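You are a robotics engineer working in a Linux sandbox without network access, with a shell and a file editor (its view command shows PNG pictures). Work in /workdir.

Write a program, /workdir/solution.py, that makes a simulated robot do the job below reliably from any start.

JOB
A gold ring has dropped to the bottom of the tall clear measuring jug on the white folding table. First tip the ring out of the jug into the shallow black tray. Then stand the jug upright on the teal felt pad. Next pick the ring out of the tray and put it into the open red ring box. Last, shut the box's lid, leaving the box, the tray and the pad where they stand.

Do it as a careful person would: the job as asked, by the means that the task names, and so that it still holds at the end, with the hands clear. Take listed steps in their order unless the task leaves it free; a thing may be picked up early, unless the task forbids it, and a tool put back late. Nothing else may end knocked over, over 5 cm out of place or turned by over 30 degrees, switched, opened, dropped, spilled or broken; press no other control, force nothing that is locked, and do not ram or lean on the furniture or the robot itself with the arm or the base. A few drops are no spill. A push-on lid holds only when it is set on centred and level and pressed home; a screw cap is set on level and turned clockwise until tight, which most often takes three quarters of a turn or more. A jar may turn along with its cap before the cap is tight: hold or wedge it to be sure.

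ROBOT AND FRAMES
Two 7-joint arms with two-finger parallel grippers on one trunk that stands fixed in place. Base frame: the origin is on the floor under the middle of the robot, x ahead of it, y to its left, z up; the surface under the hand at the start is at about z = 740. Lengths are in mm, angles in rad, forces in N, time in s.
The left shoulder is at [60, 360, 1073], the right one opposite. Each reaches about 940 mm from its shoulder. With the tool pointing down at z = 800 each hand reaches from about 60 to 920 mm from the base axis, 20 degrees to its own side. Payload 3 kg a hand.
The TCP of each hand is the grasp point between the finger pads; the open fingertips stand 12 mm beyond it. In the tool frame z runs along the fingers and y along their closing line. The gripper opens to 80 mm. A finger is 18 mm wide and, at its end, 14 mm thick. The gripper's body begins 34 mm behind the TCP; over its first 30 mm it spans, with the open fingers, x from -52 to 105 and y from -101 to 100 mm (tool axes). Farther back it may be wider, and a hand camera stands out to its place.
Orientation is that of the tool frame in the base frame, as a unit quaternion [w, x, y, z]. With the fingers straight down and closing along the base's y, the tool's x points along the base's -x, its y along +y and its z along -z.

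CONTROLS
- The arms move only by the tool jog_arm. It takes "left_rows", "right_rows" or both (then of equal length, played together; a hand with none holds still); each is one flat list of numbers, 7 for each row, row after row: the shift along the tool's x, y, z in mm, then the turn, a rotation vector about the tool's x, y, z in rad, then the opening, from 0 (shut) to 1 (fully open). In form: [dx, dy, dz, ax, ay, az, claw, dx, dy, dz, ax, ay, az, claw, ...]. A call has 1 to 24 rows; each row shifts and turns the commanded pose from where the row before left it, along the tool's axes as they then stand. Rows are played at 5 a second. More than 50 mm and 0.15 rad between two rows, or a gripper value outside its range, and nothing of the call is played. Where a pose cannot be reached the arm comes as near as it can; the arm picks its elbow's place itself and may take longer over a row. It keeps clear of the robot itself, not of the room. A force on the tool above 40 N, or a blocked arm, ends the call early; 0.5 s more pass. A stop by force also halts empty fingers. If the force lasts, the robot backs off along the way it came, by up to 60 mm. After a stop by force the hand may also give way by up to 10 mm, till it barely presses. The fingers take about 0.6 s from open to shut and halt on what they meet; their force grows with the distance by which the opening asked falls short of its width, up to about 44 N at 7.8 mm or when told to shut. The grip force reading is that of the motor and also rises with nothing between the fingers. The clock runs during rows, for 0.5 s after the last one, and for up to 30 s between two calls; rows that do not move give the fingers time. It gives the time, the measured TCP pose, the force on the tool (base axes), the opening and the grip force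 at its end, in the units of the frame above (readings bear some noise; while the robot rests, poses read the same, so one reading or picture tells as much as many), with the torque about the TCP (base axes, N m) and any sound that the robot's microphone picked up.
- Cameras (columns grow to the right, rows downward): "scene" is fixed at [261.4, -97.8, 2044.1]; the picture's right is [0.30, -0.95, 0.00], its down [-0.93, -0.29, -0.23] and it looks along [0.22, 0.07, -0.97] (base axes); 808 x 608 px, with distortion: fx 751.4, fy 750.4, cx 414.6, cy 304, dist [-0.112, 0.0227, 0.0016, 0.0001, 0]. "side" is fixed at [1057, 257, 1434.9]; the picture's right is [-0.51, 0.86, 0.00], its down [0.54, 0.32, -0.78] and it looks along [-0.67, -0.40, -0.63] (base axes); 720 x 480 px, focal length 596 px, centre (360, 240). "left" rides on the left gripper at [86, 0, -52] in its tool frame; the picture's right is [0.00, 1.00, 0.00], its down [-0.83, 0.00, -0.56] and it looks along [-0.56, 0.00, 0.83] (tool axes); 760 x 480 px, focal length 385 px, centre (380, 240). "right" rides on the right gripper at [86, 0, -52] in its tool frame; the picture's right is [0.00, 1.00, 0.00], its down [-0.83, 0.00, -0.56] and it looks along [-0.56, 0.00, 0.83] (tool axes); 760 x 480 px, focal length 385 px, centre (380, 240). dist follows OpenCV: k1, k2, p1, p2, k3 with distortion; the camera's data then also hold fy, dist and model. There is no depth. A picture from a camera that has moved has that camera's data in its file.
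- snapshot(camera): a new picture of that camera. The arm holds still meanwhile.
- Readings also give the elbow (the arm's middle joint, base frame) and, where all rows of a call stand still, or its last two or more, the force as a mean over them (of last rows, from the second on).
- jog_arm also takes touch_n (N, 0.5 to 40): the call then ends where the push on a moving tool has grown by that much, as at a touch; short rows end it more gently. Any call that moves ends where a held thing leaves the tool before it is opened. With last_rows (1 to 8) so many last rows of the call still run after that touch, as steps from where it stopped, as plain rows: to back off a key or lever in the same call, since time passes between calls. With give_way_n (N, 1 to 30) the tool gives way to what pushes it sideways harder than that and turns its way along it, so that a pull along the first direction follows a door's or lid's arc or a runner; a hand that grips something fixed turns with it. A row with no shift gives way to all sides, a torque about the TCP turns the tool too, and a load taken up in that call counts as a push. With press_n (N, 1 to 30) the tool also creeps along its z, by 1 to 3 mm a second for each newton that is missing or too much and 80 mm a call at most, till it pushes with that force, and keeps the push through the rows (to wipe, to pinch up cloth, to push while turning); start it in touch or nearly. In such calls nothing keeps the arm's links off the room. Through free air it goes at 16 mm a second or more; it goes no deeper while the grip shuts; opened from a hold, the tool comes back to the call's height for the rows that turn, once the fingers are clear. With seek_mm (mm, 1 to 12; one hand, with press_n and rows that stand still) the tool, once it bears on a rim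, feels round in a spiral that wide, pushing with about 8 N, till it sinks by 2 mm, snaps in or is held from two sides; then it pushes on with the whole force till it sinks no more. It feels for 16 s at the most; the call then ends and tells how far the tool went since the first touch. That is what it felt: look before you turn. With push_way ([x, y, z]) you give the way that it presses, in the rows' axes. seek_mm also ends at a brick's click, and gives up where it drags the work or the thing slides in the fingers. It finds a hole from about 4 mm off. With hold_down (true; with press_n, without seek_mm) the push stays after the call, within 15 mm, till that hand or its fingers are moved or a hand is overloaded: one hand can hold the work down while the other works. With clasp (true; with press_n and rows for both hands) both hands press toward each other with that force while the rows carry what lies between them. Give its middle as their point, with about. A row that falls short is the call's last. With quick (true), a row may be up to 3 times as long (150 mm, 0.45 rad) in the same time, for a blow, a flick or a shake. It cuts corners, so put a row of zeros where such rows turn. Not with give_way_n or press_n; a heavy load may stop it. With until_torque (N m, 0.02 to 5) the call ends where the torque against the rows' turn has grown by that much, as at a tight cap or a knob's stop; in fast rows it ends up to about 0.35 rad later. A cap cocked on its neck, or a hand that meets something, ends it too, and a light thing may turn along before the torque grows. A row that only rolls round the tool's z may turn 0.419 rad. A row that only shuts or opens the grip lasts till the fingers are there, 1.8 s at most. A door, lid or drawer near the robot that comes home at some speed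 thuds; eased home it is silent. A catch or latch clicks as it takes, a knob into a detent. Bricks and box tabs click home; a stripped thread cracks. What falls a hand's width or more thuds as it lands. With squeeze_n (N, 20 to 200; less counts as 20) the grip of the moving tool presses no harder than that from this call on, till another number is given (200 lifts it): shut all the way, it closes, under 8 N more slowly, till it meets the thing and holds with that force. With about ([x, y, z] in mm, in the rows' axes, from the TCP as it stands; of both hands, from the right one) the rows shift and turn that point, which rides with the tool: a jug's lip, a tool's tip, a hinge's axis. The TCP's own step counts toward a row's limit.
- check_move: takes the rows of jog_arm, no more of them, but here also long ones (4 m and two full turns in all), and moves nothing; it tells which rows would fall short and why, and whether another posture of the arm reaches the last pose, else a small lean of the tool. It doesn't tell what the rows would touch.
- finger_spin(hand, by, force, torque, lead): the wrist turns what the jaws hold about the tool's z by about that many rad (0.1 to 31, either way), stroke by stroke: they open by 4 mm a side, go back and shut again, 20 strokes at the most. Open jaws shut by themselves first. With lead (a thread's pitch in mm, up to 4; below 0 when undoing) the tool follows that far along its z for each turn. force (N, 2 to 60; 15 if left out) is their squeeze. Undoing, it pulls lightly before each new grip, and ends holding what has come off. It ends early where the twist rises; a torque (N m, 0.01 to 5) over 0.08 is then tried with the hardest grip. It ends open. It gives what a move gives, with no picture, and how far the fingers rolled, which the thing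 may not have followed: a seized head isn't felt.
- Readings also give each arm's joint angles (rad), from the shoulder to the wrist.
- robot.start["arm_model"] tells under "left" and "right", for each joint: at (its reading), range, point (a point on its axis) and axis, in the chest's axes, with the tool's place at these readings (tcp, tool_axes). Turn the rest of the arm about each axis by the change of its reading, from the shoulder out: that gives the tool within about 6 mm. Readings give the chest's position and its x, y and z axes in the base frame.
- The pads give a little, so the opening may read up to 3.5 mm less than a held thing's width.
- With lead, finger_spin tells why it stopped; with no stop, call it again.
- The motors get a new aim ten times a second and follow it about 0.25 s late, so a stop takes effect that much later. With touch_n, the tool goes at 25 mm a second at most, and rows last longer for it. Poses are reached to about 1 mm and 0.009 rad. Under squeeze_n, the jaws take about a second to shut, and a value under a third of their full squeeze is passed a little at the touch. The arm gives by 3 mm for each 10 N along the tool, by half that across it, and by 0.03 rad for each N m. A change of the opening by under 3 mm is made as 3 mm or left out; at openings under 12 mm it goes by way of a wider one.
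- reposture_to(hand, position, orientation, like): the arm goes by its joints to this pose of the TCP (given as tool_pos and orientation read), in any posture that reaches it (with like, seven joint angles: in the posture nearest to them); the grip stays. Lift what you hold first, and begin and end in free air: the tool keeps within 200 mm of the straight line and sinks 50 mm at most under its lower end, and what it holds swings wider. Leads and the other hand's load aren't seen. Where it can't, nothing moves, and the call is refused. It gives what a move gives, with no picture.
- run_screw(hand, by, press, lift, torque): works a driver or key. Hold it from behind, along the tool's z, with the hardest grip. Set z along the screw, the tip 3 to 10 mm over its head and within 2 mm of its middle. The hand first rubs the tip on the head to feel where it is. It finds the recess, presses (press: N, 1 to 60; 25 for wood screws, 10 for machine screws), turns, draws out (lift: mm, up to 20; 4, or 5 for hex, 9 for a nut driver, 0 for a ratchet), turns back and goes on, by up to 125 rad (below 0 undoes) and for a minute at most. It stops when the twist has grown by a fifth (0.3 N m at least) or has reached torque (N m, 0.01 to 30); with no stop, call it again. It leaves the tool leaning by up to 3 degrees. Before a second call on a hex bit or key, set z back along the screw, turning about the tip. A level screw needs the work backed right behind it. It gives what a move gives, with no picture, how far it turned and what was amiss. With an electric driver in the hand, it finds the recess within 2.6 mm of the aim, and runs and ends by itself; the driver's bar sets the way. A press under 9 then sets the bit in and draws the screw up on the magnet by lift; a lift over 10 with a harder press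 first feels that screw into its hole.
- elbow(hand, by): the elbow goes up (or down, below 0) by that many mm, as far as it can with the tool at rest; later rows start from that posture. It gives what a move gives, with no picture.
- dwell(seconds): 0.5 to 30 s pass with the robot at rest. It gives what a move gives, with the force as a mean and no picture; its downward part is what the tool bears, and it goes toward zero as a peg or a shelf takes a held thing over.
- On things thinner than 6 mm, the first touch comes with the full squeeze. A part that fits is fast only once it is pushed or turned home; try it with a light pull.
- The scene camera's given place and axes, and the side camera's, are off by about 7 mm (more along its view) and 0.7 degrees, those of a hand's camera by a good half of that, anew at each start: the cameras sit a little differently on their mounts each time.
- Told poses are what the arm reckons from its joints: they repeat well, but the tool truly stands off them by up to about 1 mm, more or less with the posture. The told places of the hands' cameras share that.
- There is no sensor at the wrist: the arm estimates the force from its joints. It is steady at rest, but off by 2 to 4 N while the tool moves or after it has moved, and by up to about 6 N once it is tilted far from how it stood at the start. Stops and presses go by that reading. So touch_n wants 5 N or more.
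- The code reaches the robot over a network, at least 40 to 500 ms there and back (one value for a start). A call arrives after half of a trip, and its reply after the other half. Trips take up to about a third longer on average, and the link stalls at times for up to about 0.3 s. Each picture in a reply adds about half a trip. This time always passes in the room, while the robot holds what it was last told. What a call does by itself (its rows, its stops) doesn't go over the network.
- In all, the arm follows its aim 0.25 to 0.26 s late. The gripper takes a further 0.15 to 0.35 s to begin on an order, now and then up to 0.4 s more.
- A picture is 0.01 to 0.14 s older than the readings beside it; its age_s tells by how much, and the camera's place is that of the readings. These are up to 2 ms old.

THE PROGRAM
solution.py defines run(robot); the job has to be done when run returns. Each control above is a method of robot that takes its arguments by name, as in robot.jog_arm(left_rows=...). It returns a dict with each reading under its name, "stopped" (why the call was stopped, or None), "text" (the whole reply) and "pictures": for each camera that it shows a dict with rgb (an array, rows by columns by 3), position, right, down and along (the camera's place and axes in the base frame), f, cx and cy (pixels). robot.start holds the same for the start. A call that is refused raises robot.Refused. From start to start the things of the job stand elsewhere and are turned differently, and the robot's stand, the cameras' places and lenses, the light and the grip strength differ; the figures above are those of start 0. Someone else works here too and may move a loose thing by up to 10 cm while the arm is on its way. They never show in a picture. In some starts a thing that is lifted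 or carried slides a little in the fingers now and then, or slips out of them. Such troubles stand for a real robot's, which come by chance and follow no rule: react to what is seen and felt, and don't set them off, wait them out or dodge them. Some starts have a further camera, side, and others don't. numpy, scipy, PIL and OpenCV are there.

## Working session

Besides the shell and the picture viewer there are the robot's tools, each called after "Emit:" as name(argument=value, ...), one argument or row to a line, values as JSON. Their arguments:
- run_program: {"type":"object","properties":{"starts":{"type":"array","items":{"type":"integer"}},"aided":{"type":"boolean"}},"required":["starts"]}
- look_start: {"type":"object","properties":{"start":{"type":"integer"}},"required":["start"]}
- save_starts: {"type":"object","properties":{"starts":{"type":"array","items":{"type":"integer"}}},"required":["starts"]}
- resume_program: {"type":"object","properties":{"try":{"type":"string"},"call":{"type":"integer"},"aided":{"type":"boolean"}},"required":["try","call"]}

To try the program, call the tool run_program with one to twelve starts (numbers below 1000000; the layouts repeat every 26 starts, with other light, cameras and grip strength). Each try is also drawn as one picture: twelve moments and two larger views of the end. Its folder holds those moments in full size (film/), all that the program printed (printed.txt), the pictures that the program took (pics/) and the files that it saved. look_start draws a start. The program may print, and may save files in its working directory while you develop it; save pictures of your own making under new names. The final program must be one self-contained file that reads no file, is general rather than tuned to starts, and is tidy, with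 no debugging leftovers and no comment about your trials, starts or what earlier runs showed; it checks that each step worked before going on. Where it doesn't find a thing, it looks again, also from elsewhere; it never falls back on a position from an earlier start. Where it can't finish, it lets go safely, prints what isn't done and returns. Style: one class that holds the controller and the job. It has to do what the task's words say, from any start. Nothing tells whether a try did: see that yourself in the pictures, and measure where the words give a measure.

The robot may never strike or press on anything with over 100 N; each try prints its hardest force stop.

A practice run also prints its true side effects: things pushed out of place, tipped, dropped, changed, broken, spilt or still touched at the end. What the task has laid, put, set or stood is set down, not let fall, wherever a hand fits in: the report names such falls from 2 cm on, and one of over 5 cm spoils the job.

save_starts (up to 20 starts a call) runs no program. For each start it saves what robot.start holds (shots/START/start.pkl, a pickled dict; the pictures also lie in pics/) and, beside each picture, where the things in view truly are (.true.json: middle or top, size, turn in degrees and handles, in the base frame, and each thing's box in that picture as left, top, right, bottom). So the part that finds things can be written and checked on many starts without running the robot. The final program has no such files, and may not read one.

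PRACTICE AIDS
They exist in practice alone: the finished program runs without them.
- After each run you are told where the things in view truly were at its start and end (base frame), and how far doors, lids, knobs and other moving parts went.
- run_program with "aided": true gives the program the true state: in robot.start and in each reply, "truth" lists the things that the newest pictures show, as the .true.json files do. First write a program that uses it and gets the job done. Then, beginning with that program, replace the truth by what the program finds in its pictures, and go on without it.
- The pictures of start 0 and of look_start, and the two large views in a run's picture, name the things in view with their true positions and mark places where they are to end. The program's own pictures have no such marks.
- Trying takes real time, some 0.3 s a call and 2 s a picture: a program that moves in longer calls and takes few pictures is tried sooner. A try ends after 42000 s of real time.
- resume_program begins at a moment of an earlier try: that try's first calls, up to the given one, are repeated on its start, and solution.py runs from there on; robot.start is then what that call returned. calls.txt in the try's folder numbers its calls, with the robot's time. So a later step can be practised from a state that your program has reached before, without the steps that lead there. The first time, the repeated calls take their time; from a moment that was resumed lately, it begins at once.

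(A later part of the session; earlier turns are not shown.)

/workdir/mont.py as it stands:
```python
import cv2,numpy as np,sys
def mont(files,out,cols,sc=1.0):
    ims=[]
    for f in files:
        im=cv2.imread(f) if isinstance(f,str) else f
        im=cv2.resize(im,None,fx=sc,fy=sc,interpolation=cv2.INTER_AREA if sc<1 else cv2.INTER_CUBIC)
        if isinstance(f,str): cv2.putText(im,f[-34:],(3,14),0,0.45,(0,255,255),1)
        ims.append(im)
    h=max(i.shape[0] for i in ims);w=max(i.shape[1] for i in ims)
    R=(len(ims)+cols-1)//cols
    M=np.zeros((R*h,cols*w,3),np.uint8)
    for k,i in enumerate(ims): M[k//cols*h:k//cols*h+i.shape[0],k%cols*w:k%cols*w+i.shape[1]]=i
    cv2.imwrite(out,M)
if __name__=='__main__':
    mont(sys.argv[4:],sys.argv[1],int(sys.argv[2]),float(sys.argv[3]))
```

View /workdir/v/a.png

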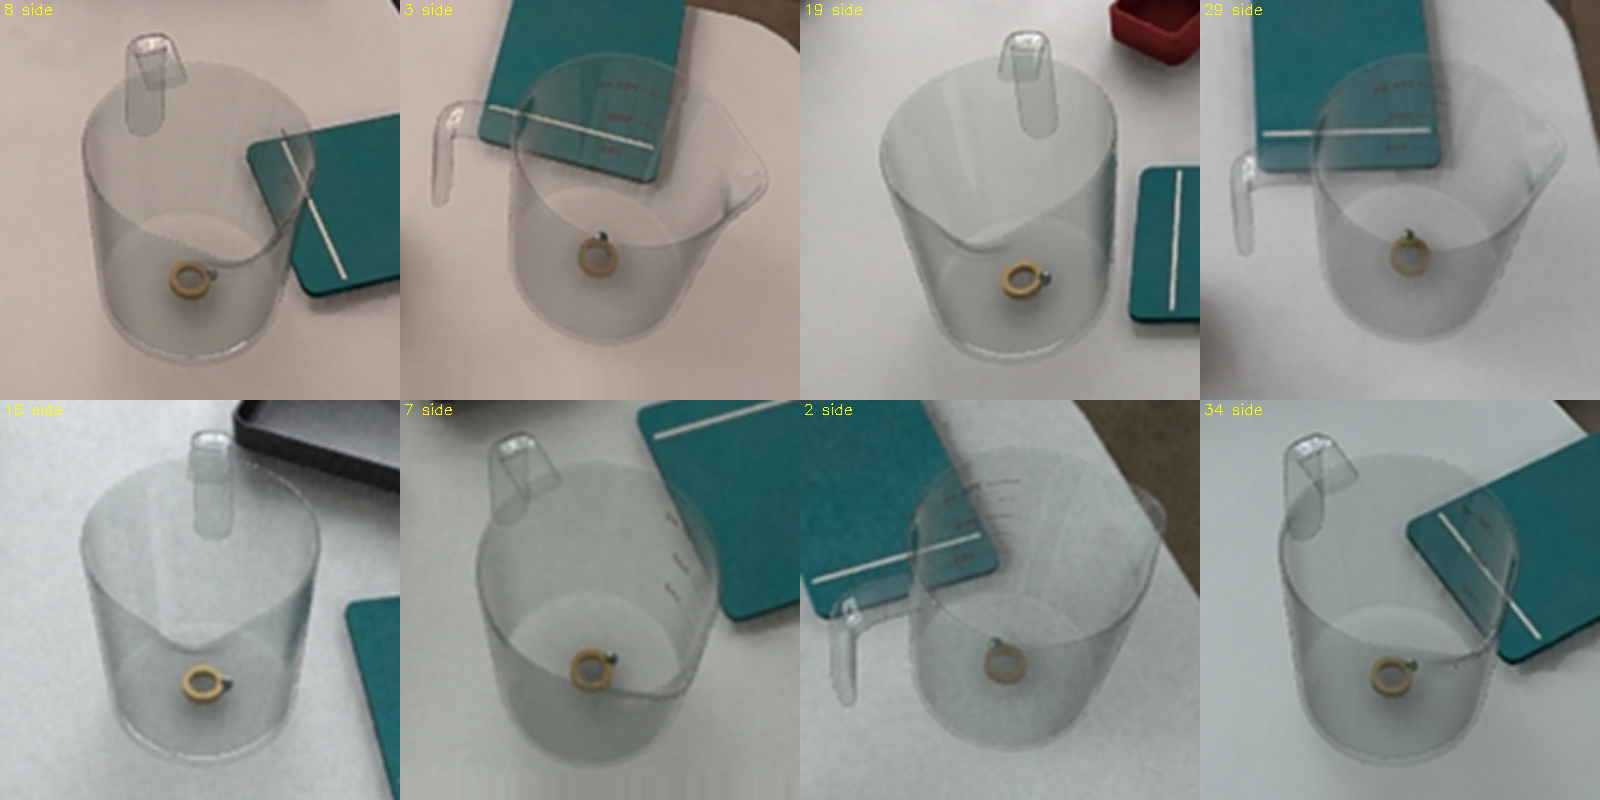

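View /workdir/v/b.png

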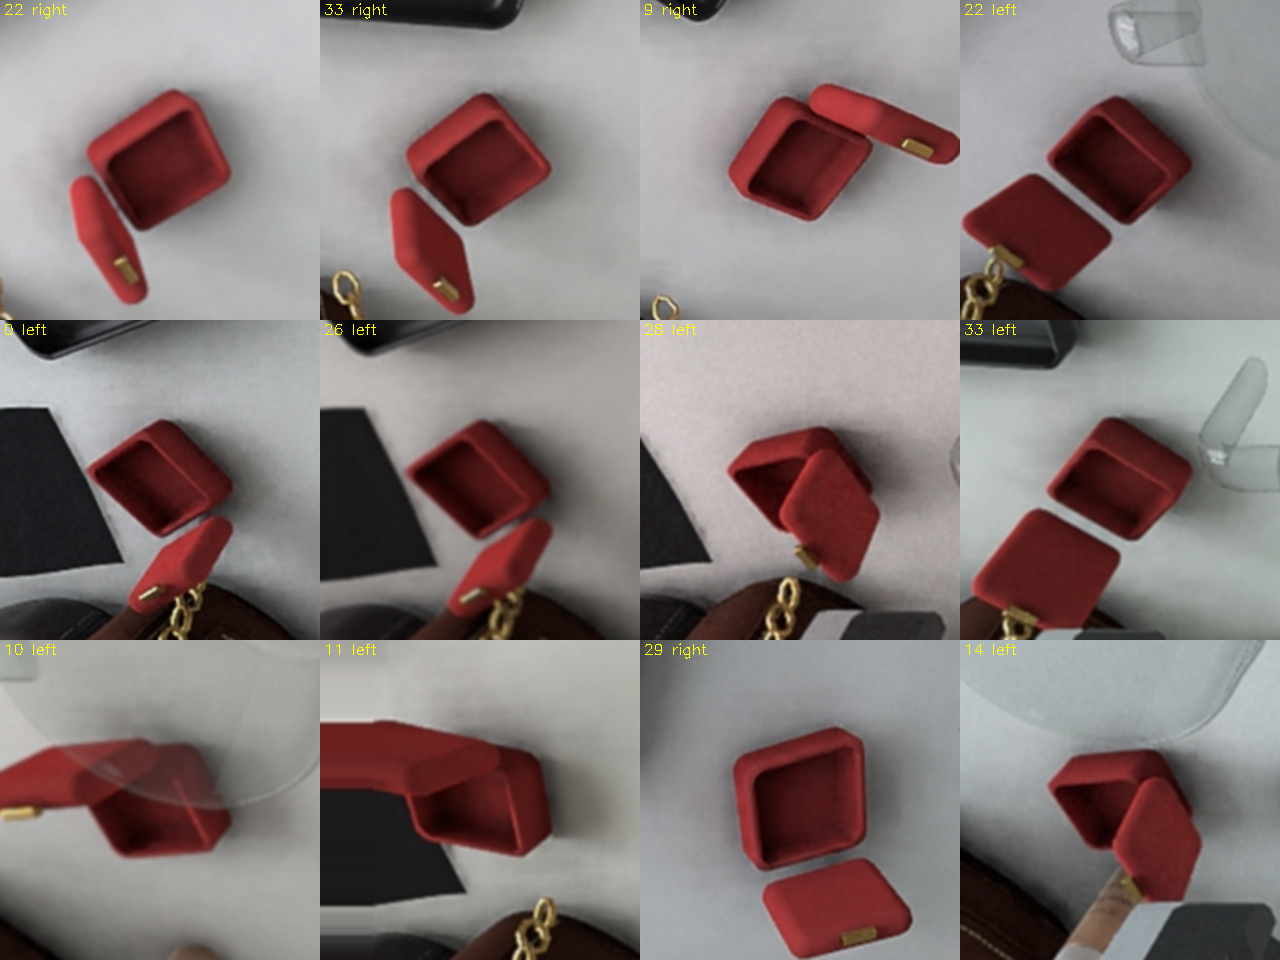

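```bash
cd /workdir; cat > devlib.py <<'E'
import numpy as np, math, json, pickle, cv2
from scipy.spatial.transform import Rotation as Rot
def unit(v): v=np.asarray(v,float); return v/np.linalg.norm(v)
def rot(axis,a): return Rot.from_rotvec(unit(axis)*a).as_matrix()
def q2m(q): return Rot.from_quat([q[1],q[2],q[3],q[0]]).as_matrix()
def m2q(R): x,y,z,w=Rot.from_matrix(R).as_quat(); return [float(w),float(x),float(y),float(z)]
DOWN=np.diag([-1.,1,-1])
def down(yaw): return rot([0,0,1],yaw)@DOWN
CAM_P=np.array([86.,0,-52]); CAM_R=np.array([[0,1,0],[-0.827,0,-0.5622],[-0.5622,0,0.827]]).T
def tool_for_cam(pos,at,downdir):
    z=unit(np.asarray(at,float)-pos); y=unit(np.asarray(downdir,float)-z*(z@np.asarray(downdir,float))); x=np.cross(y,z)
    R=np.c_[x,y,z]@CAM_R.T
    return np.asarray(pos,float)-R@CAM_P,R
class Arm:
    def __init__(s,m,chest):
        s.q0=np.array(m['at']); s.lim=np.array(m['range']); s.pt=np.array(m['point'])+chest; s.ax=np.array([unit(a) for a in m['axis']])
        s.p0=np.array(m['tcp'])+chest; s.R0=Rot.from_matrix(np.array(m['tool_axes']).T).as_matrix()
        s.K=[np.array([[0,-a[2],a[1]],[a[2],0,-a[0]],[-a[1],a[0],0]]) for a in s.ax]; s.K2=[k@k for k in s.K]
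    def fk(s,q):
        R=np.eye(3);t=np.zeros(3);P=[];A=[]
        for i in range(7):
            P.append(R@s.pt[i]+t);A.append(R@s.ax[i]); d=q[i]-s.q0[i]
            r=np.eye(3)+math.sin(d)*s.K[i]+(1-math.cos(d))*s.K2[i]
            t=t+R@(s.pt[i]-r@s.pt[i]);R=R@r
        return R@s.p0+t,R@s.R0,np.array(P),np.array(A)
    def ik(s,p,R,q,n=40,margin=0.05):
        q=np.array(q,float)
        for _ in range(n):
            pp,RR,P,A=s.fk(q); e=np.r_[(p-pp)/300,Rot.from_matrix(R@RR.T).as_rotvec()]
            if np.linalg.norm(e)<1e-3: return q,True
            J=np.vstack([np.cross(A,pp-P).T/300,A.T])
            dq=J.T@np.linalg.solve(J@J.T+1e-3*np.eye(6),e)
            q=np.clip(q+dq*min(1,0.4/np.abs(dq).max()),s.lim[:,0]+margin,s.lim[:,1]-margin)
        return q,False
class Dev:
    def __init__(s,robot):
        s.r=robot; s.last=robot.start; s.n=0
        s.claw={h:min(1,robot.start[h+'_grip_width']/80) for h in('left','right')}
        s.truth={}; s.note(robot.start)
    def note(s,r):
        s.last=r
        t=r.get('truth')
        if t:
            if isinstance(t,dict): t=t.get('things',t)
            for x in t: s.truth[x['name']]=x
        return r
    def pose(s,h): return np.array(s.last[h+'_tool_pos']),q2m(s.last[h+'_orientation'])
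    def rows(s,h,way,step=40,turn=0.12,claw=None):
        p,R=s.pose(h); out=[]
        if claw is not None: s.claw[h]=claw
        for p1,R1 in way:
            p1=np.asarray(p1,float); R1=R if R1 is None else R1
            rv=Rot.from_matrix(R.T@R1).as_rotvec(); n=max(1,math.ceil(np.linalg.norm(p1-p)/step),math.ceil(np.linalg.norm(rv)/turn))
            d=(p1-p)/n; dR=Rot.from_rotvec(rv/n).as_matrix()
            for i in range(n):
                out.append([*map(float,R.T@d),*map(float,rv/n),float(s.claw[h])]); R=R@dR
            p=p1
        return out
    def go(s,h,way,step=40,turn=0.12,claw=None,**kw):
        rows=s.rows(h,way,step,turn,claw)
        for i in range(0,len(rows),24):
            r=s.note(s.r.jog_arm(**{h+'_rows':sum(rows[i:i+24],[])},**kw))
            if r['stopped']: print('STOP',r['stopped']); break
        p,R=s.pose(h); e=np.linalg.norm(p-way[-1][0])
        print(h,'at',p,'err %.1f'%e,'F',r[h+'_wrist_force'],'w',r[h+'_grip_width'],'q',r[h+'_joint angles'],'t',r['clock'])
        return r
    def grip(s,h,w,**kw):
        s.claw[h]=w/80
        r=s.note(s.r.jog_arm(**{h+'_rows':[0,0,0,0,0,0,w/80]},**kw)); print('grip',r[h+'_grip_width'],r[h+'_finger_force']); return r
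    def rep(s,h,p,R,like=None):
        kw={} if like is None else {'like':[float(x) for x in like]}
        try: r=s.note(s.r.reposture_to(hand=h,position=[float(x) for x in p],orientation=m2q(R),**kw))
        except s.r.Refused as e: print('refused',e); return None
        print('rep',h,r[h+'_tool_pos'],r[h+'_joint angles'],r['clock']); return r
    def snap(s,c,name):
        r=s.note(s.r.snapshot(camera=c)); d=dict(r['pictures'][c])
        for h in('left','right'): d[h+'_pose']=s.pose(h); d[h+'_w']=r[h+'_grip_width']
        d['truth']=dict(s.truth); d['cam']=c
        pickle.dump(d,open(name+'.pkl','wb')); cv2.imwrite(name+'.png',d['rgb'][...,::-1]); return d
E
cat > solution.py <<'E'
import sys; sys.path.insert(0,'/workdir')
from devlib import *
def run(robot):
    D=Dev(robot)
    print(type(robot.start.get('truth')), str(robot.start.get('truth'))[:300])
    r=D.go('left',[([480,120,1000],down(0))])
    print(r['text']); print(r.keys(), r['pictures'].keys())
    p,R=tool_for_cam([480,-150,1030],[480,120,1030],[0,0,1]); 
    p2,R2=tool_for_cam([480,-150,1030],[480,120,1030],[0,0,-1])
    print(p,R,p2,R2)
    if not D.rep('right',p,R): D.rep('right',p2,R2)
    D.snap('right','hand_y0')
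    D.go('left',[([480,120,1000],down(-np.pi/2))])
    D.snap('right','hand_y90')
    D.grip('left',22)
    D.go('left',[([480,0,1030],down(-np.pi/2))])
    D.snap('right','hand_y90c'); D.snap('left','own22')
    D.grip('left',0)
    D.snap('right','hand_y90d'); D.snap('left','own0')
    D.go('left',[([480,120,1000],down(-np.pi))])
    D.snap('right','hand_y180'); D.snap('side','side1')
    D.go('left',[([480,120,1000],down(-np.pi/2)),([480,200,1100],down(0))],claw=1)
    p,R=tool_for_cam([420,100,850],[630,100,830],[1,0,1])
    p,R=tool_for_cam([380,100,900],[630,100,820],[0,0,1])
    D.go('left',[(p+[0,0,100],R),(p,R)])
    D.snap('left','jug_side')
    p,R=tool_for_cam([630,100,1030],[630,100,820],[1,0,0])
    D.go('left',[(p+[-100,0,30],R),(p,R)])
    D.snap('left','jug_top')
E
```

```text
(no output)
```

Emit:
run_program(
  starts=[0],
  aided=true,
)

```text
start 0: the program crashed; ended at 6 s after 3 calls; force stops 0; side effects: none; picture: runs/003_start0/film.png
truly, at the start (base frame, mm): measuring jug middle [630.0, 115.0, 800.0], turned -90.0 degrees; parts tray middle [536.0, -158.0, 752.0], turned -162.0 degrees; felt sleeve middle [495.0, 100.0, 743.0], turned -90.0 degrees; ring middle [627.0, 130.0, 748.0], turned -90.0 degrees; ring box middle [727.0, -148.0, 754.0], turned -61.0 degrees; ring box lid middle [766.0, -126.0, 798.0], turned to 100.0 degrees (shut 0.0, open 100.0); polishing cloth middle [755.0, -413.0, 741.0], its own corners [[683.0, -213.0, 741.0], [700.0, -610.0, 742.0], [818.0, -611.0, 741.0], [801.0, -214.0, 741.0]], 100% lying open; round bag middle [880.0, -286.0, 829.0], turned -80.0 degrees; suede bag middle [906.0, -141.0, 879.0], turned -150.0 degrees; open wax tin middle [820.0, 165.0, 747.0], turned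 -90.0 degrees
truly, at the end (base frame, mm): measuring jug middle [630.0, 115.0, 800.0], turned -90.0 degrees; parts tray middle [536.0, -158.0, 752.0], turned -162.0 degrees; felt sleeve middle [495.0, 100.0, 743.0], turned -90.0 degrees; ring middle [627.0, 130.0, 748.0], turned -90.0 degrees; ring box middle [727.0, -148.0, 754.0], turned -61.0 degrees; ring box lid middle [766.0, -126.0, 798.0], turned to 100.0 degrees (shut 0.0, open 100.0); open wax tin middle [820.0, 165.0, 747.0], turned -90.0 degrees
truly, parts that move: ring box lid turns from 0 (shut) to 100 (open) degrees: 100 at the start, 100 to 100 on the way, 100 at the end
0], 'size': [200.0, 120.0, 25.0], 'yaw': -162.0, 'tilt': 0, 'foot
left at [479.4 120.5 999.9] err 0.8 F [-0.5, 0.6, 1.1] w 79.9 q [0.316, -0.103, 0.202, 2.386, 0.024, 0.855, 0.501] t 1.7
clock: 1.7
left_tool_pos: [479.4, 120.5, 999.9]
left_orientation: [0.002, 0.0, 1.0, 0.0]
left_wrist_force: [-0.5, 0.6, 1.1]
left_torque: [0.01, -0.09, -0.05]
left_grip_width: 79.9
left_finger_force: 0.0
left_joint angles: [0.316, -0.103, 0.202, 2.386, 0.024, 0.855, 0.501]
left_elbow: [100.1, 329.0, 1396.0]
right_tool_pos: [571.0, -282.5, 1041.6]
right_orientation: [0.001, -0.001, 1.0, 0.0]
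right_wrist_force: [-0.2, -0.4, -0.1]
right_torque: [0.06, -0.14, -0.03]
right_grip_width: 79.9
right_finger_force: 0.1
right_joint angles: [0.096, -0.061, 0.054, 2.222, 0.003, 0.979, 0.147]
right_elbow: [122.2, -349.8, 1393.0]
left joints allow a turn about the tool's z of: [4.189, -1.571]
chest position: [0.0, 0.1, 1073.1]
chest axes: [[1.0, 0.0, -0.0001], [0.0, 1.0, 0.0], [0.0001, 0.0, 1.0]]
dict_keys(['stopped', 'text', 'clock', 'left_tool_pos', 'left_orientation', 'left_wrist_force', 'left_torque', 'left_grip_width', 'left_finger_force', 'left_joint angles', 'left_elbow', 'right_tool_pos', 'right_orientation', 'right_wrist_force', 'right_torque', 'right_grip_width', 'right_finger_force', 'right_joint angles', 'right_elbow', "left joints allow a turn about the tool's z of", 'chest position', 'chest axes', 'truth', 'pictures']) dict_keys([])
[ 480.      -58.6468 1071.8876] [[ 0.     -1.      0.    ]
 [-0.5622  0.      0.827 ]
 [-0.827   0.     -0.5622]] [480.     -58.6468 988.1124] [[ 0.      1.      0.    ]
 [-0.5622  0.      0.827 ]
 [ 0.827   0.      0.5622]]
rep right [480.0, -58.5, 1072.2] [0.586, -0.187, -0.159, 2.44, 1.262, 0.883, -2.012] 5.7
Traceback (most recent call last):
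  File "solution.py", line 12, in run
    D.snap('right','hand_y0')
    ~~~~~~^^^^^^^^^^^^^^^^^^^
  File "/workdir/devlib.py", line 77, in snap
    for h in('left','right'): d[h+'_pose']=s.pose(h); d[h+'_w']=r[h+'_grip_width']
                                           ~~~~~~^^^
  File "/workdir/devlib.py", line 47, in pose
    def pose(s,h): return np.array(s.last[h+'_tool_pos']),q2m(s.last[h+'_orientation'])
                                   ~~~~~~^^^^^^^^^^^^^^^
KeyError: 'left_tool_pos'
```

```bash
cd /workdir; sed -i "s/        s.last=r$/        s.last={**s.last,**r}/; s/d\[h+'_w'\]=r\[h+'_grip_width'\]/d[h+'_w']=s.last[h+'_grip_width']/" devlib.py; sed -i "s/    print(r\['text'\]).*/    print(robot.snapshot(camera='scene')['text'])/; /print(p,R,p2/d; /type(robot.start/d" solution.py
```

```text
(no output)
```

Emit:
run_program(
  starts=[0],
  aided=true,
)

```text
start 0: the program ran to its end; ended at 36 s after 22 calls; force stops 0; side effects: none; picture: runs/004_start0/film.png
truly, at the start (base frame, mm): measuring jug middle [630.0, 115.0, 800.0], turned -90.0 degrees; parts tray middle [536.0, -158.0, 752.0], turned -162.0 degrees; felt sleeve middle [495.0, 100.0, 743.0], turned -90.0 degrees; ring middle [627.0, 130.0, 748.0], turned -90.0 degrees; ring box middle [727.0, -148.0, 754.0], turned -61.0 degrees; ring box lid middle [766.0, -126.0, 798.0], turned to 100.0 degrees (shut 0.0, open 100.0); polishing cloth middle [755.0, -413.0, 741.0], its own corners [[683.0, -213.0, 741.0], [700.0, -610.0, 742.0], [818.0, -611.0, 741.0], [801.0, -214.0, 741.0]], 100% lying open; round bag middle [880.0, -286.0, 829.0], turned -80.0 degrees; suede bag middle [906.0, -141.0, 879.0], turned -150.0 degrees; open wax tin middle [820.0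, 165.0, 747.0], turned -90.0 degrees
truly, at the end (base frame, mm): measuring jug middle [630.0, 115.0, 800.0], turned -90.0 degrees; parts tray middle [536.0, -158.0, 752.0], turned -162.0 degrees; felt sleeve middle [495.0, 100.0, 743.0], turned -90.0 degrees; ring middle [627.0, 130.0, 748.0], turned -90.0 degrees; ring box middle [727.0, -148.0, 754.0], turned -61.0 degrees; ring box lid middle [766.0, -126.0, 798.0], turned to 100.0 degrees (shut 0.0, open 100.0); open wax tin middle [820.0, 165.0, 747.0], turned -90.0 degrees; foundation bottle cap middle [900.0, 5.0, 828.0], turned -90.0 degrees; foundation bottle middle [900.0, 5.0, 787.0], turned -90.0 degrees; suede bag middle [906.0, -141.0, 879.0], turned -150.0 degrees; perfume bottle cap middle [1020.0, -12.0, 827.0], turned -80.0 degrees; perfume bottle middle [1020.0, -12.0, 785.0], turned -80.0 degrees; powder compact lid middle [1039.0, 80.0, 755.0], turned to -0.0 degrees (shut 0.0, open 115.0); powder compact middle [1040.0, 80.0, 745.0], turned -70.0 degrees
truly, parts that move: ring box lid turns from 0 (shut) to 100 (open) degrees: 100 at the start, 100 to 100 on the way, 100 at the end; powder compact lid turns from 0 (shut) to 115 (open) degrees: -0 at the start, -0 to -0 on the way, -0 at the end
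left at [ 479.2  120.8 1000.6] err 1.3 F [-0.7, 0.4, 1.2] w 79.9 q [0.316, -0.105, 0.201, 2.386, 0.026, 0.857, 0.501] t 1.7
taken
rep right [479.7, -58.7, 1071.7] [0.571, -0.185, -0.145, 2.44, 1.262, 0.885, -2.014] 6.1
left at [479.6 119.4 998.6] err 1.6 F [-0.2, 0.0, 0.1] w 79.9 q [0.387, -0.094, 0.131, 2.379, 0.016, 0.86, -1.066] t 10.1
grip 21.8 0.1
left at [4.8040e+02 2.0000e-01 1.0309e+03] err 1.0 F [-1.0, 1.2, 0.2] w 21.8 q [0.476, 0.058, 0.236, 2.108, -0.021, 0.972, -0.846] t 13.7
grip 0.0 33.8
left at [479.6 120.1 999.4] err 0.7 F [-0.4, -1.0, 0.3] w 0.0 q [0.394, -0.099, 0.124, 2.384, 0.017, 0.853, -2.637] t 20.4
left at [ 480.   200.2 1099. ] err 1.0 F [-0.4, -0.6, 0.0] w 79.5 q [0.113, -0.325, 0.23, 2.335, 0.082, 1.127, 0.298] t 28.5
left at [479.8  99.9 911.7] err 0.4 F [-0.3, -0.6, -1.0] w 79.5 q [-1.124, -0.529, 1.665, 2.663, -0.726, -0.173, 1.454] t 31.2
left at [671.9  99.6 938.7] err 0.4 F [0.6, 1.9, -0.5] w 79.5 q [-2.48, -1.093, 2.412, 0.836, 0.73, 1.981, 0.14] t 35.4
```

```bash
cd /workdir; ls runs/004_start0 runs/004_start0/*/ | head -60; R=runs/004_start0; D=$(dirname $(find $R -name hand_y0.png)); python3 mont.py v/a.png 2 1.0 $D/hand_y0.png $D/hand_y90.png $D/hand_y90c.png $D/hand_y180.png $D/own22.png $D/own0.png $D/jug_side.png $D/jug_top.png
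```

```text
runs/004_start0:
calls.txt
film
film.png
hand_y0.pkl
hand_y0.png
hand_y180.pkl
hand_y180.png
hand_y90.pkl
hand_y90.png
hand_y90c.pkl
hand_y90c.png
hand_y90d.pkl
hand_y90d.png
jug_side.pkl
jug_side.png
jug_top.pkl
jug_top.png
own0.pkl
own0.png
own22.pkl
own22.png
pics
printed.txt
side1.pkl
side1.png
solution.py

runs/004_start0/film/:
00_0s.png
01_2s.png
02_2s.png
03_10s.png
04_16s.png
05_16s.png
06_21s.png
07_21s.png
08_27s.png
09_35s.png
10_35s.png
11_36s.png

runs/004_start0/pics/:
000_left.json
000_left.png
000_right.json
000_right.png
000_scene.json
000_scene.png
000_side.json
000_side.png
002_scene.json
002_scene.png
004_right.json
004_right.png
007_right.json
007_right.png
010_right.json
010_right.png
011_left.json
```

View /workdir/v/a.png

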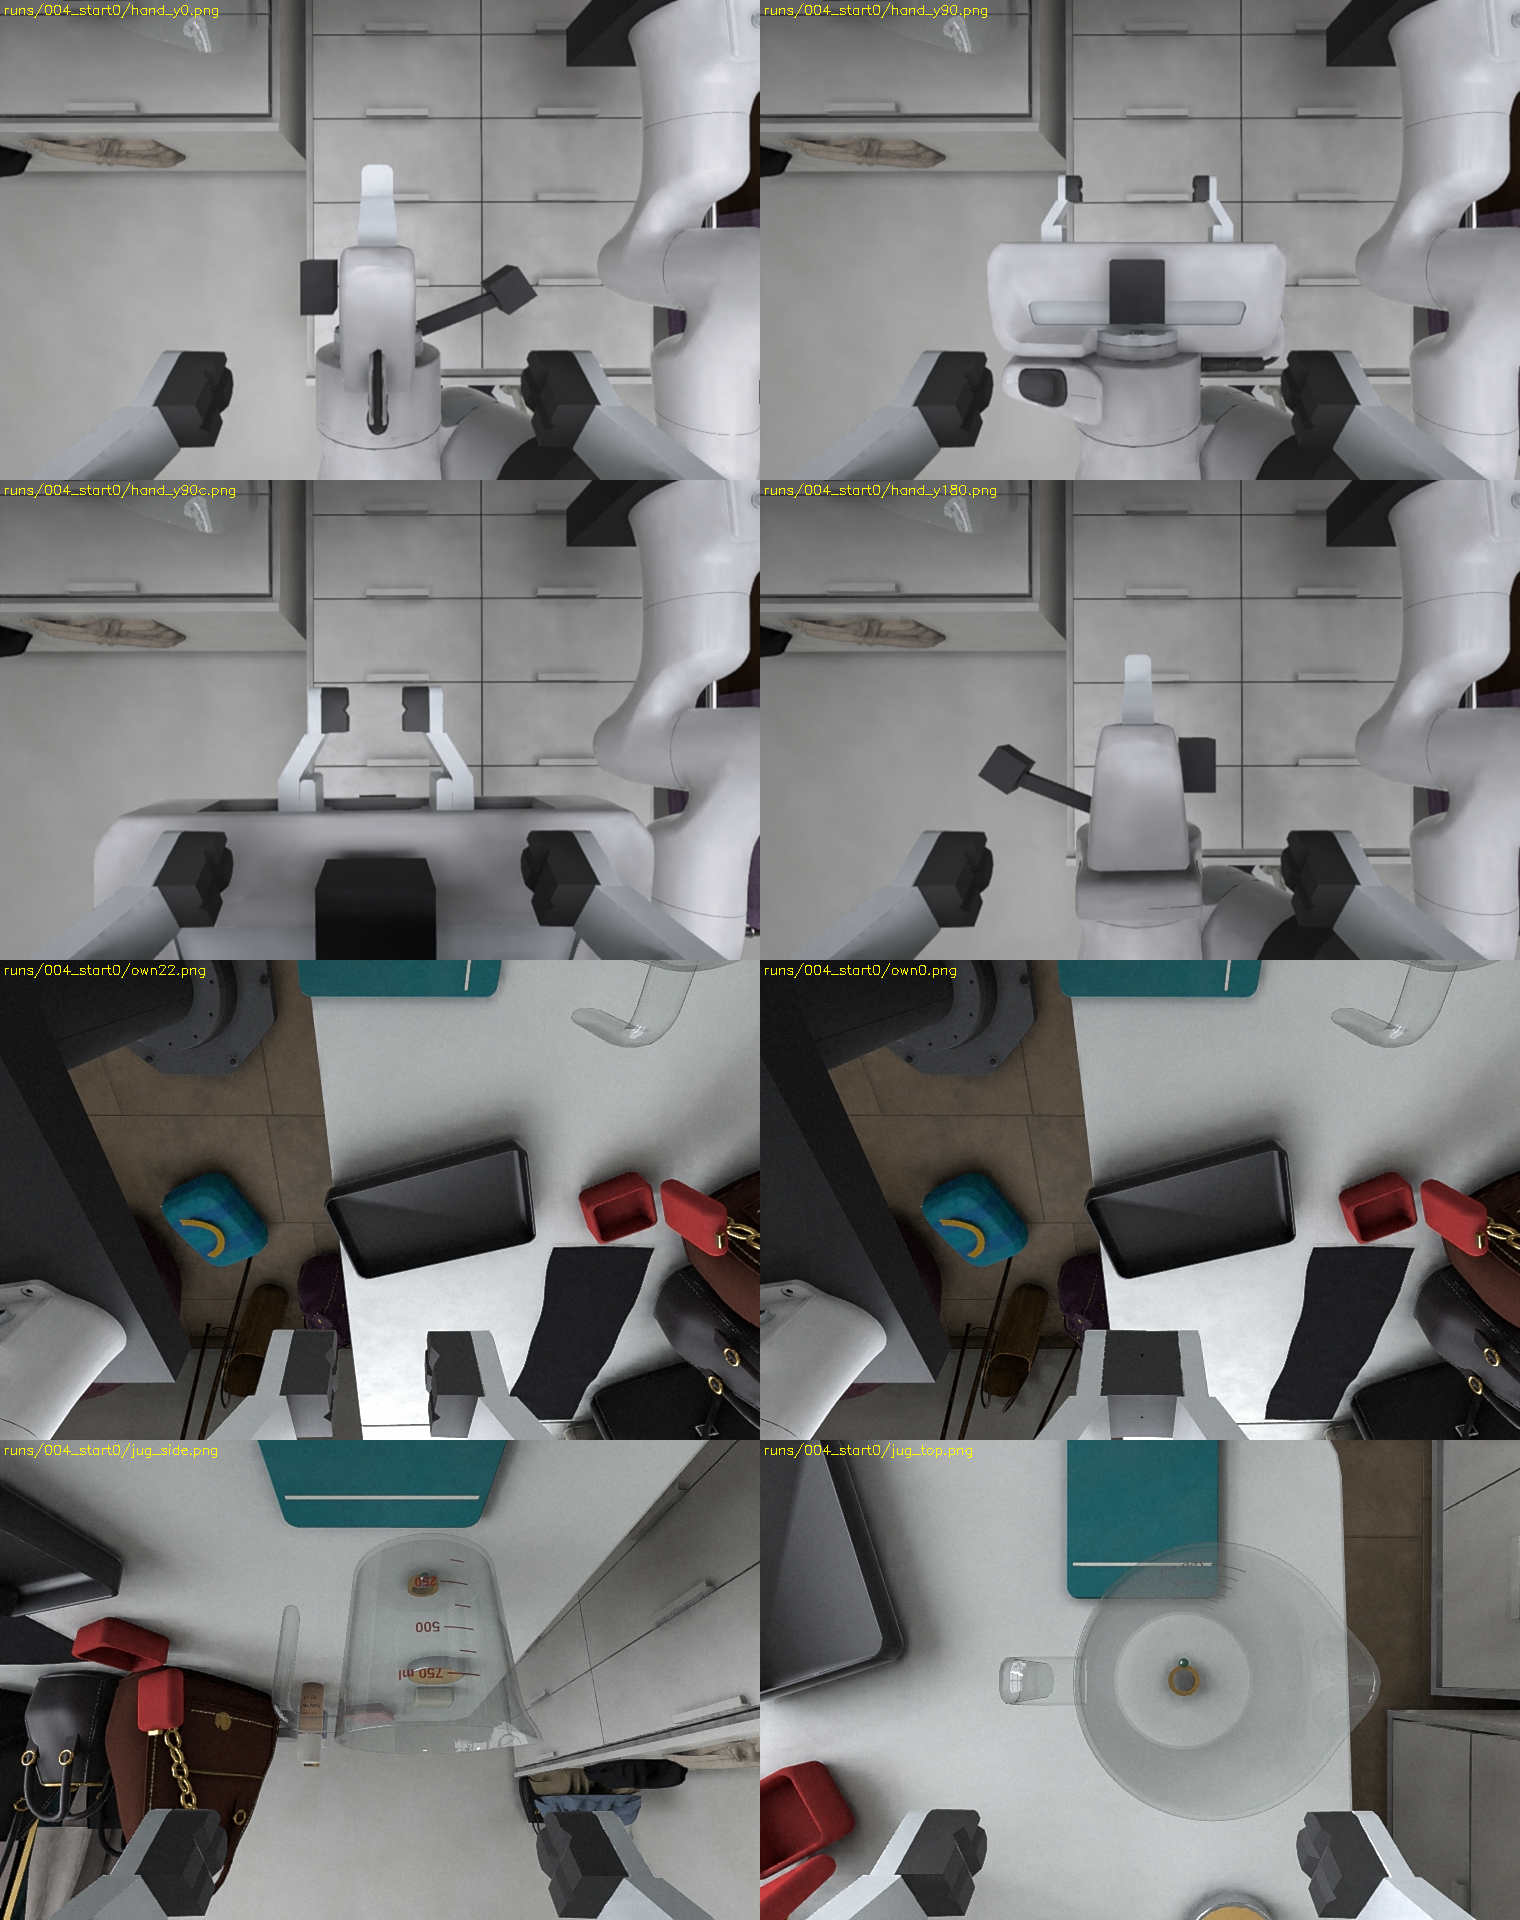

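```bash
cd /workdir; cat > solution.py <<'E'
import sys; sys.path.insert(0,'/workdir')
from devlib import *
def run(robot):
    D=Dev(robot)
    T=D.truth; Z=np.array([0,0,1.])
    c=np.array(T['ring box']['centre']); P=np.array(T['ring box lid']['pivot']); u=unit((P-c)*[1,1,0])
    h='right'
    D.go('left',[([450,400,1100],down(0))])
    D.grip(h,0)
    for i,(dx,dy) in enumerate([(-130,0),(-90,-80),(-90,90)]):
        p,R=tool_for_cam(c+[dx,dy,130],c+[0,0,15],[0,0,1])
        D.go(h,[(p+[0,0,40],R),(p,R)]); D.snap(h,f'box{i}')
    x=u if (u[1]<0.5 and u[0]<0.7) else -u
    R=np.c_[x,np.cross(-Z,x),-Z]
    def pt(phi,s,t):
        phi=np.radians(phi); a=-np.cos(phi)*u+np.sin(phi)*Z; n=np.sin(phi)*u+np.cos(phi)*Z
        return P+s*a+t*n+9*u+12*Z
    D.go(h,[(pt(100,48,26)+60*Z,R),(pt(100,48,26),R)])
    for phi in [100,90,80,70,60,45,30,20,10,5,0,-3,-6]:
        r=D.go(h,[(pt(phi,48,16),R)],step=8)
        r=robot.dwell(seconds=0.5); D.note(r)
        D.snap('scene','s')
        print('   phi',phi,'lid',T['ring box lid']['now'],T['ring box']['centre'],T['ring box']['yaw'],T['ring box']['tilt'],r[h+'_wrist_force'],[l for l in r['text'].split('\n') if 'sound' in l or 'heard' in l])
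    D.go(h,[(pt(0,48,16)+60*Z,R)])
    p,R=tool_for_cam(c+[-130,0,130],c+[0,0,15],[0,0,1])
    D.go(h,[(p+[0,0,40],R),(p,R)]); D.snap(h,f'box3')
E
```

```text
(no output)
```

Emit:
run_program(
  starts=[2,24],
  aided=true,
)

```text
start 2: the program ran to its end; ended at 49 s after 51 calls; force stops 0; side effects: ring box was pushed out of place; picture: runs/005_start2/film.png
truly, at the start (base frame, mm): measuring jug middle [630.0, 115.0, 800.0], turned -90.0 degrees; parts tray middle [500.0, -227.0, 752.0], turned 98.0 degrees; felt sleeve middle [495.0, 100.0, 743.0], turned -90.0 degrees; ring middle [627.0, 130.0, 748.0], turned -90.0 degrees; ring box middle [711.0, -111.0, 754.0], turned 15.0 degrees; ring box lid middle [699.0, -67.0, 798.0], turned to 100.0 degrees (shut 0.0, open 100.0); round bag middle [880.0, -286.0, 829.0], turned -80.0 degrees; polishing cloth middle [755.0, -413.0, 741.0], its own corners [[683.0, -213.0, 741.0], [700.0, -610.0, 742.0], [818.0, -611.0, 741.0], [801.0, -214.0, 741.0]], 100% lying open; suede bag middle [906.0, -141.0, 879.0], turned -150.0 degrees; open wax tin middle [820.0, 165.0, 747.0], turned -90.0 degrees
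truly, at the end (base frame, mm): measuring jug middle [630.0, 115.0, 800.0], turned -90.0 degrees; parts tray middle [500.0, -227.0, 752.0], turned 98.0 degrees; felt sleeve middle [495.0, 100.0, 743.0], turned -90.0 degrees; ring middle [627.0, 130.0, 748.0], turned -90.0 degrees; ring box middle [731.0, -180.0, 754.0], turned 15.0 degrees; ring box lid middle [721.0, -140.0, 799.0], turned to 92.0 degrees (shut 0.0, open 100.0); suede bag middle [906.0, -141.0, 879.0], turned -150.0 degrees; foundation bottle cap middle [900.0, 5.0, 828.0], turned -90.0 degrees; foundation bottle middle [900.0, 5.0, 787.0], turned -90.0 degrees; round bag middle [880.0, -286.0, 829.0], turned -80.0 degrees; open wax tin middle [820.0, 165.0, 747.0], turned -90.0 degrees; polishing cloth middle [755.0, -413.0, 741.0], its own corners [[684.0, -215.0, 741.0], [700.0, -610.0, 742.0], [818.0, -611.0, 741.0], [800.0, -214.0, 741.0]], 100% lying open; perfume bottle cap middle [1020.0, -12.0, 827.0], turned -80.0 degrees; perfume bottle middle [1020.0, -12.0, 785.0], turned -80.0 degrees; wax sponge middle [920.0, 175.0, 753.0]; cream pot cap middle [1080.0, -75.0, 782.0], turned -90.0 degrees
truly, parts that move: ring box lid turns from 0 (shut) to 100 (open) degrees: 100 at the start, 91.5 to 100 on the way, 92 at the end; powder compact lid turns from 0 (shut) to 115 (open) degrees: -0 at the start, -0 to -0 on the way, -0 at the end
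 0.0 q [0.096, 0.838, 0.428, 1.536, -0.422, 0.853, -1.155] t 19.9
   phi 90 lid 99.2 [714.0, -123.0, 754.0] 15.0 0 [0.5, -0.6, -0.2] []
right at [698.7 -64.7 830. ] err 0.4 F [0.2, 0.0, 0.1] w 0.0 q [0.084, 0.834, 0.429, 1.536, -0.415, 0.866, -1.171] t 22.0
   phi 80 lid 98.5 [717.0, -130.0, 754.0] 15.0 0 [0.2, -0.1, 0.1] []
right at [700.6 -73.8 830.5] err 0.5 F [0.4, 0.2, 0.7] w 0.0 q [0.07, 0.829, 0.428, 1.546, -0.415, 0.86, -1.183] t 24.1
   phi 70 lid 98.0 [719.0, -138.0, 754.0] 15.0 0 [0.3, 0.3, 0.6] []
right at [704.3 -82.9 829.6] err 1.3 F [0.3, 0.5, -0.7] w 0.0 q [0.056, 0.824, 0.424, 1.559, -0.417, 0.845, -1.194] t 26.2
   phi 60 lid 97.2 [722.0, -147.0, 754.0] 15.0 0 [0.3, 0.5, -0.7] []
right at [706.3 -94.3 825.3] err 0.3 F [1.0, 1.4, -0.6] w 0.0 q [0.042, 0.827, 0.422, 1.56, -0.415, 0.846, -1.211] t 28.3
   phi 45 lid 95.7 [724.0, -156.0, 754.0] 15.0 0 [1.1, 1.2, -0.8] []
right at [ 708.9 -104.8  817.5] err 0.6 F [0.4, 0.9, -0.8] w 0.0 q [0.028, 0.838, 0.415, 1.566, -0.419, 0.831, -1.223] t 30.4
   phi 30 lid 93.9 [727.0, -165.0, 754.0] 15.0 0 [0.4, 0.8, -0.9] []
right at [ 711.2 -111.   811.1] err 0.6 F [0.5, 1.3, -1.1] w 0.0 q [0.023, 0.843, 0.41, 1.573, -0.426, 0.808, -1.227] t 32.5
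   phi 20 lid 93.1 [728.0, -171.0, 754.0] 15.0 0 [0.6, 1.4, -1.2] []
right at [ 712.4 -115.2  804.2] err 0.3 F [0.0, 1.2, 0.3] w 0.0 q [0.021, 0.859, 0.405, 1.562, -0.426, 0.81, -1.236] t 34.6
   phi 10 lid 92.2 [730.0, -176.0, 754.0] 15.0 0 [0.4, 0.9, -0.6] []
right at [ 712.5 -116.8  800.5] err 0.5 F [0.5, 0.6, 0.4] w 0.0 q [0.019, 0.866, 0.403, 1.562, -0.428, 0.805, -1.237] t 36.5
   phi 5 lid 92.0 [730.0, -176.0, 754.0] 15.0 0 [0.5, 0.6, 0.5] []
right at [ 712.9 -119.   796.1] err 0.4 F [1.3, 1.2, 0.0] w 0.0 q [0.019, 0.873, 0.4, 1.56, -0.431, 0.799, -1.239] t 38.4
   phi 0 lid 91.6 [731.0, -178.0, 754.0] 15.0 0 [1.4, 1.2, -0.1] []
right at [ 713.5 -119.4  794.3] err 0.9 F [0.5, 2.4, 2.2] w 0.0 q [0.019, 0.873, 0.396, 1.567, -0.436, 0.782, -1.234] t 40.3
   phi -3 lid 91.6 [731.0, -178.0, 754.0] 15.0 0 [0.8, 2.5, 2.2] []
right at [ 713.8 -119.   793.9] err 3.2 F [-1.8, 2.9, 6.8] w 0.0 q [0.024, 0.876, 0.394, 1.557, -0.436, 0.796, -1.234] t 42.2
   phi -6 lid 92.1 [732.0, -179.0, 754.0] 15.0 0 [-1.2, 3.0, 6.4] []
right at [ 712.7 -120.8  851.3] err 5.2 F [1.0, 0.3, -2.2] w 0.0 q [-0.031, 0.778, 0.463, 1.585, -0.414, 0.881, -1.248] t 44.4
right at [ 677.4 -110.6  855. ] err 0.5 F [1.1, 1.1, -1.0] w 0.0 q [0.36, 0.564, 0.024, 1.939, -0.25, 0.412, 0.597] t 48.5

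start 24: the program ran to its end; ended at 56 s after 51 calls; force stops 0; side effects: ring box was pushed out of place; picture: runs/005_start24/film.png
truly, at the start (base frame, mm): measuring jug middle [630.0, 115.0, 800.0], turned -90.0 degrees; parts tray middle [544.0, -111.0, 752.0], turned -60.0 degrees; felt sleeve middle [495.0, 100.0, 743.0], turned -90.0 degrees; ring middle [627.0, 130.0, 748.0], turned -90.0 degrees; ring box middle [712.0, -95.0, 754.0], turned 178.0 degrees; ring box lid middle [710.0, -140.0, 798.0], turned to 100.0 degrees (shut 0.0, open 100.0); open wax tin middle [820.0, 165.0, 747.0], turned -90.0 degrees; suede bag middle [906.0, -141.0, 879.0], turned -150.0 degrees
truly, at the end (base frame, mm): measuring jug middle [630.0, 115.0, 800.0], turned -90.0 degrees; parts tray middle [544.0, -111.0, 752.0], turned -60.0 degrees; felt sleeve middle [495.0, 100.0, 743.0], turned -90.0 degrees; ring middle [627.0, 130.0, 748.0], turned -90.0 degrees; ring box middle [716.0, -19.0, 754.0], turned 178.0 degrees; ring box lid middle [714.0, -63.0, 798.0], turned to 98.1 degrees (shut 0.0, open 100.0); suede bag middle [906.0, -141.0, 879.0], turned -150.0 degrees; foundation bottle cap middle [900.0, 5.0, 828.0], turned -90.0 degrees; foundation bottle middle [900.0, 5.0, 787.0], turned -90.0 degrees; round bag middle [880.0, -286.0, 829.0], turned -80.0 degrees; open wax tin middle [820.0, 165.0, 747.0], turned -90.0 degrees; polishing cloth middle [755.0, -413.0, 741.0], its own corners [[683.0, -213.0, 741.0], [700.0, -610.0, 742.0], [818.0, -611.0, 741.0], [801.0, -214.0, 741.0]], 100% lying open; perfume bottle middle [1020.0, -12.0, 785.0], turned -80.0 degrees; wax sponge middle [920.0, 175.0, 753.0]; powder compact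 lid middle [1039.0, 80.0, 755.0], turned to -0.0 degrees (shut 0.0, open 115.0); powder compact middle [1040.0, 80.0, 745.0], turned -70.0 degrees
truly, parts that move: ring box lid turns from 0 (shut) to 100 (open) degrees: 100 at the start, 95.7 to 100 on the way, 98.1 at the end; powder compact lid turns from 0 (shut) to 115 (open) degrees: -0 at the start, -0 to -0 on the way, -0 at the end
0.012, 0.763, 0.374, 1.649, -0.351, 0.796, -1.021] t 23.0
   phi 90 lid 99.4 [712.0, -84.0, 754.0] 178.0 0 [1.0, 0.3, -0.1] []
right at [ 710.6 -142.7  830. ] err 0.3 F [0.5, 0.5, -0.6] w 0.0 q [0.0, 0.768, 0.374, 1.635, -0.351, 0.805, -1.011] t 25.5
   phi 80 lid 99.0 [713.0, -76.0, 754.0] 178.0 0 [0.6, 0.3, -0.6] []
right at [ 710.5 -134.   830.3] err 0.5 F [0.7, 0.0, -0.2] w 0.0 q [0.017, 0.773, 0.372, 1.623, -0.36, 0.81, -1.0] t 27.9
   phi 70 lid 98.2 [713.0, -68.0, 754.0] 178.0 0 [0.6, 0.2, -0.5] []
right at [ 710.2 -123.9  829. ] err 1.4 F [1.1, 0.0, -0.2] w 0.0 q [0.038, 0.787, 0.368, 1.599, -0.36, 0.829, -0.981] t 30.4
   phi 60 lid 97.4 [713.0, -59.0, 754.0] 178.0 0 [1.1, -0.2, 0.0] []
right at [ 711.4 -112.   825.5] err 0.5 F [0.6, -1.1, -1.4] w 0.0 q [0.056, 0.805, 0.368, 1.581, -0.363, 0.819, -0.969] t 32.8
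   phi 45 lid 95.7 [714.0, -49.0, 754.0] 178.0 0 [0.8, -1.0, -1.3] []
right at [ 713.1 -102.1  820.2] err 2.8 F [-1.1, -2.6, 4.9] w 0.0 q [0.077, 0.833, 0.363, 1.545, -0.365, 0.836, -0.958] t 35.2
   phi 30 lid 100.0 [715.0, -34.0, 755.0] 178.0 1 [-0.3, -2.0, 3.8] []
right at [711.1 -95.1 808.6] err 3.0 F [0.2, -0.5, -1.4] w 0.0 q [0.086, 0.855, 0.365, 1.538, -0.368, 0.815, -0.958] t 37.7
   phi 20 lid 99.2 [715.0, -27.0, 754.0] 179.0 0 [0.0, -0.5, -1.3] []
right at [711.8 -90.1 804.1] err 0.5 F [0.7, -1.0, -1.9] w 0.0 q [0.101, 0.869, 0.354, 1.525, -0.375, 0.813, -0.935] t 40.0
   phi 10 lid 97.9 [715.0, -23.0, 754.0] 178.0 0 [0.5, -1.0, -1.9] []
right at [712.1 -88.7 800. ] err 0.2 F [1.5, -1.0, -0.7] w 0.0 q [0.108, 0.881, 0.351, 1.508, -0.377, 0.824, -0.935] t 42.2
   phi 5 lid 97.7 [715.0, -22.0, 754.0] 178.0 0 [1.6, -0.6, -0.9] []
right at [712.1 -87.  795.9] err 0.2 F [1.5, -0.1, -0.8] w 0.0 q [0.112, 0.89, 0.349, 1.51, -0.379, 0.808, -0.932] t 44.5
   phi 0 lid 97.5 [715.0, -21.0, 754.0] 178.0 0 [1.6, -0.7, -1.3] []
right at [712.3 -86.1 793.5] err 0.2 F [1.6, -0.5, -0.7] w 0.0 q [0.108, 0.899, 0.354, 1.497, -0.375, 0.819, -0.946] t 46.7
   phi -3 lid 97.5 [715.0, -20.0, 754.0] 178.0 0 [1.5, -0.4, -1.1] []
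right at [712.6 -85.9 793.1] err 2.2 F [1.0, -2.2, 4.2] w 0.0 q [0.11, 0.897, 0.353, 1.503, -0.377, 0.806, -0.935] t 49.2
   phi -6 lid 98.1 [716.0, -19.0, 754.0] 178.0 0 [0.2, -1.6, 2.5] []
right at [711.8 -86.7 853.3] err 2.8 F [1.5, -0.1, -1.4] w 0.0 q [0.091, 0.787, 0.38, 1.532, -0.349, 0.89, -0.953] t 51.7
right at [677.8 -94.4 855.5] err 1.0 F [0.8, 0.1, -1.7] w 0.0 q [0.389, 0.579, 0.019, 1.908, -0.26, 0.438, 0.625] t 55.3
```

```bash
cd /workdir; python3 - <<'E'
import cv2
from mont import mont
L=[]
for r in ['005_start2','005_start24']:
    for i in range(3):
        im=cv2.imread(f'runs/{r}/box{i}.png'); L.append(im[100:380,240:520])
mont(L,'v/a.png',3,2.0)
E
```

```text
(no output)
```

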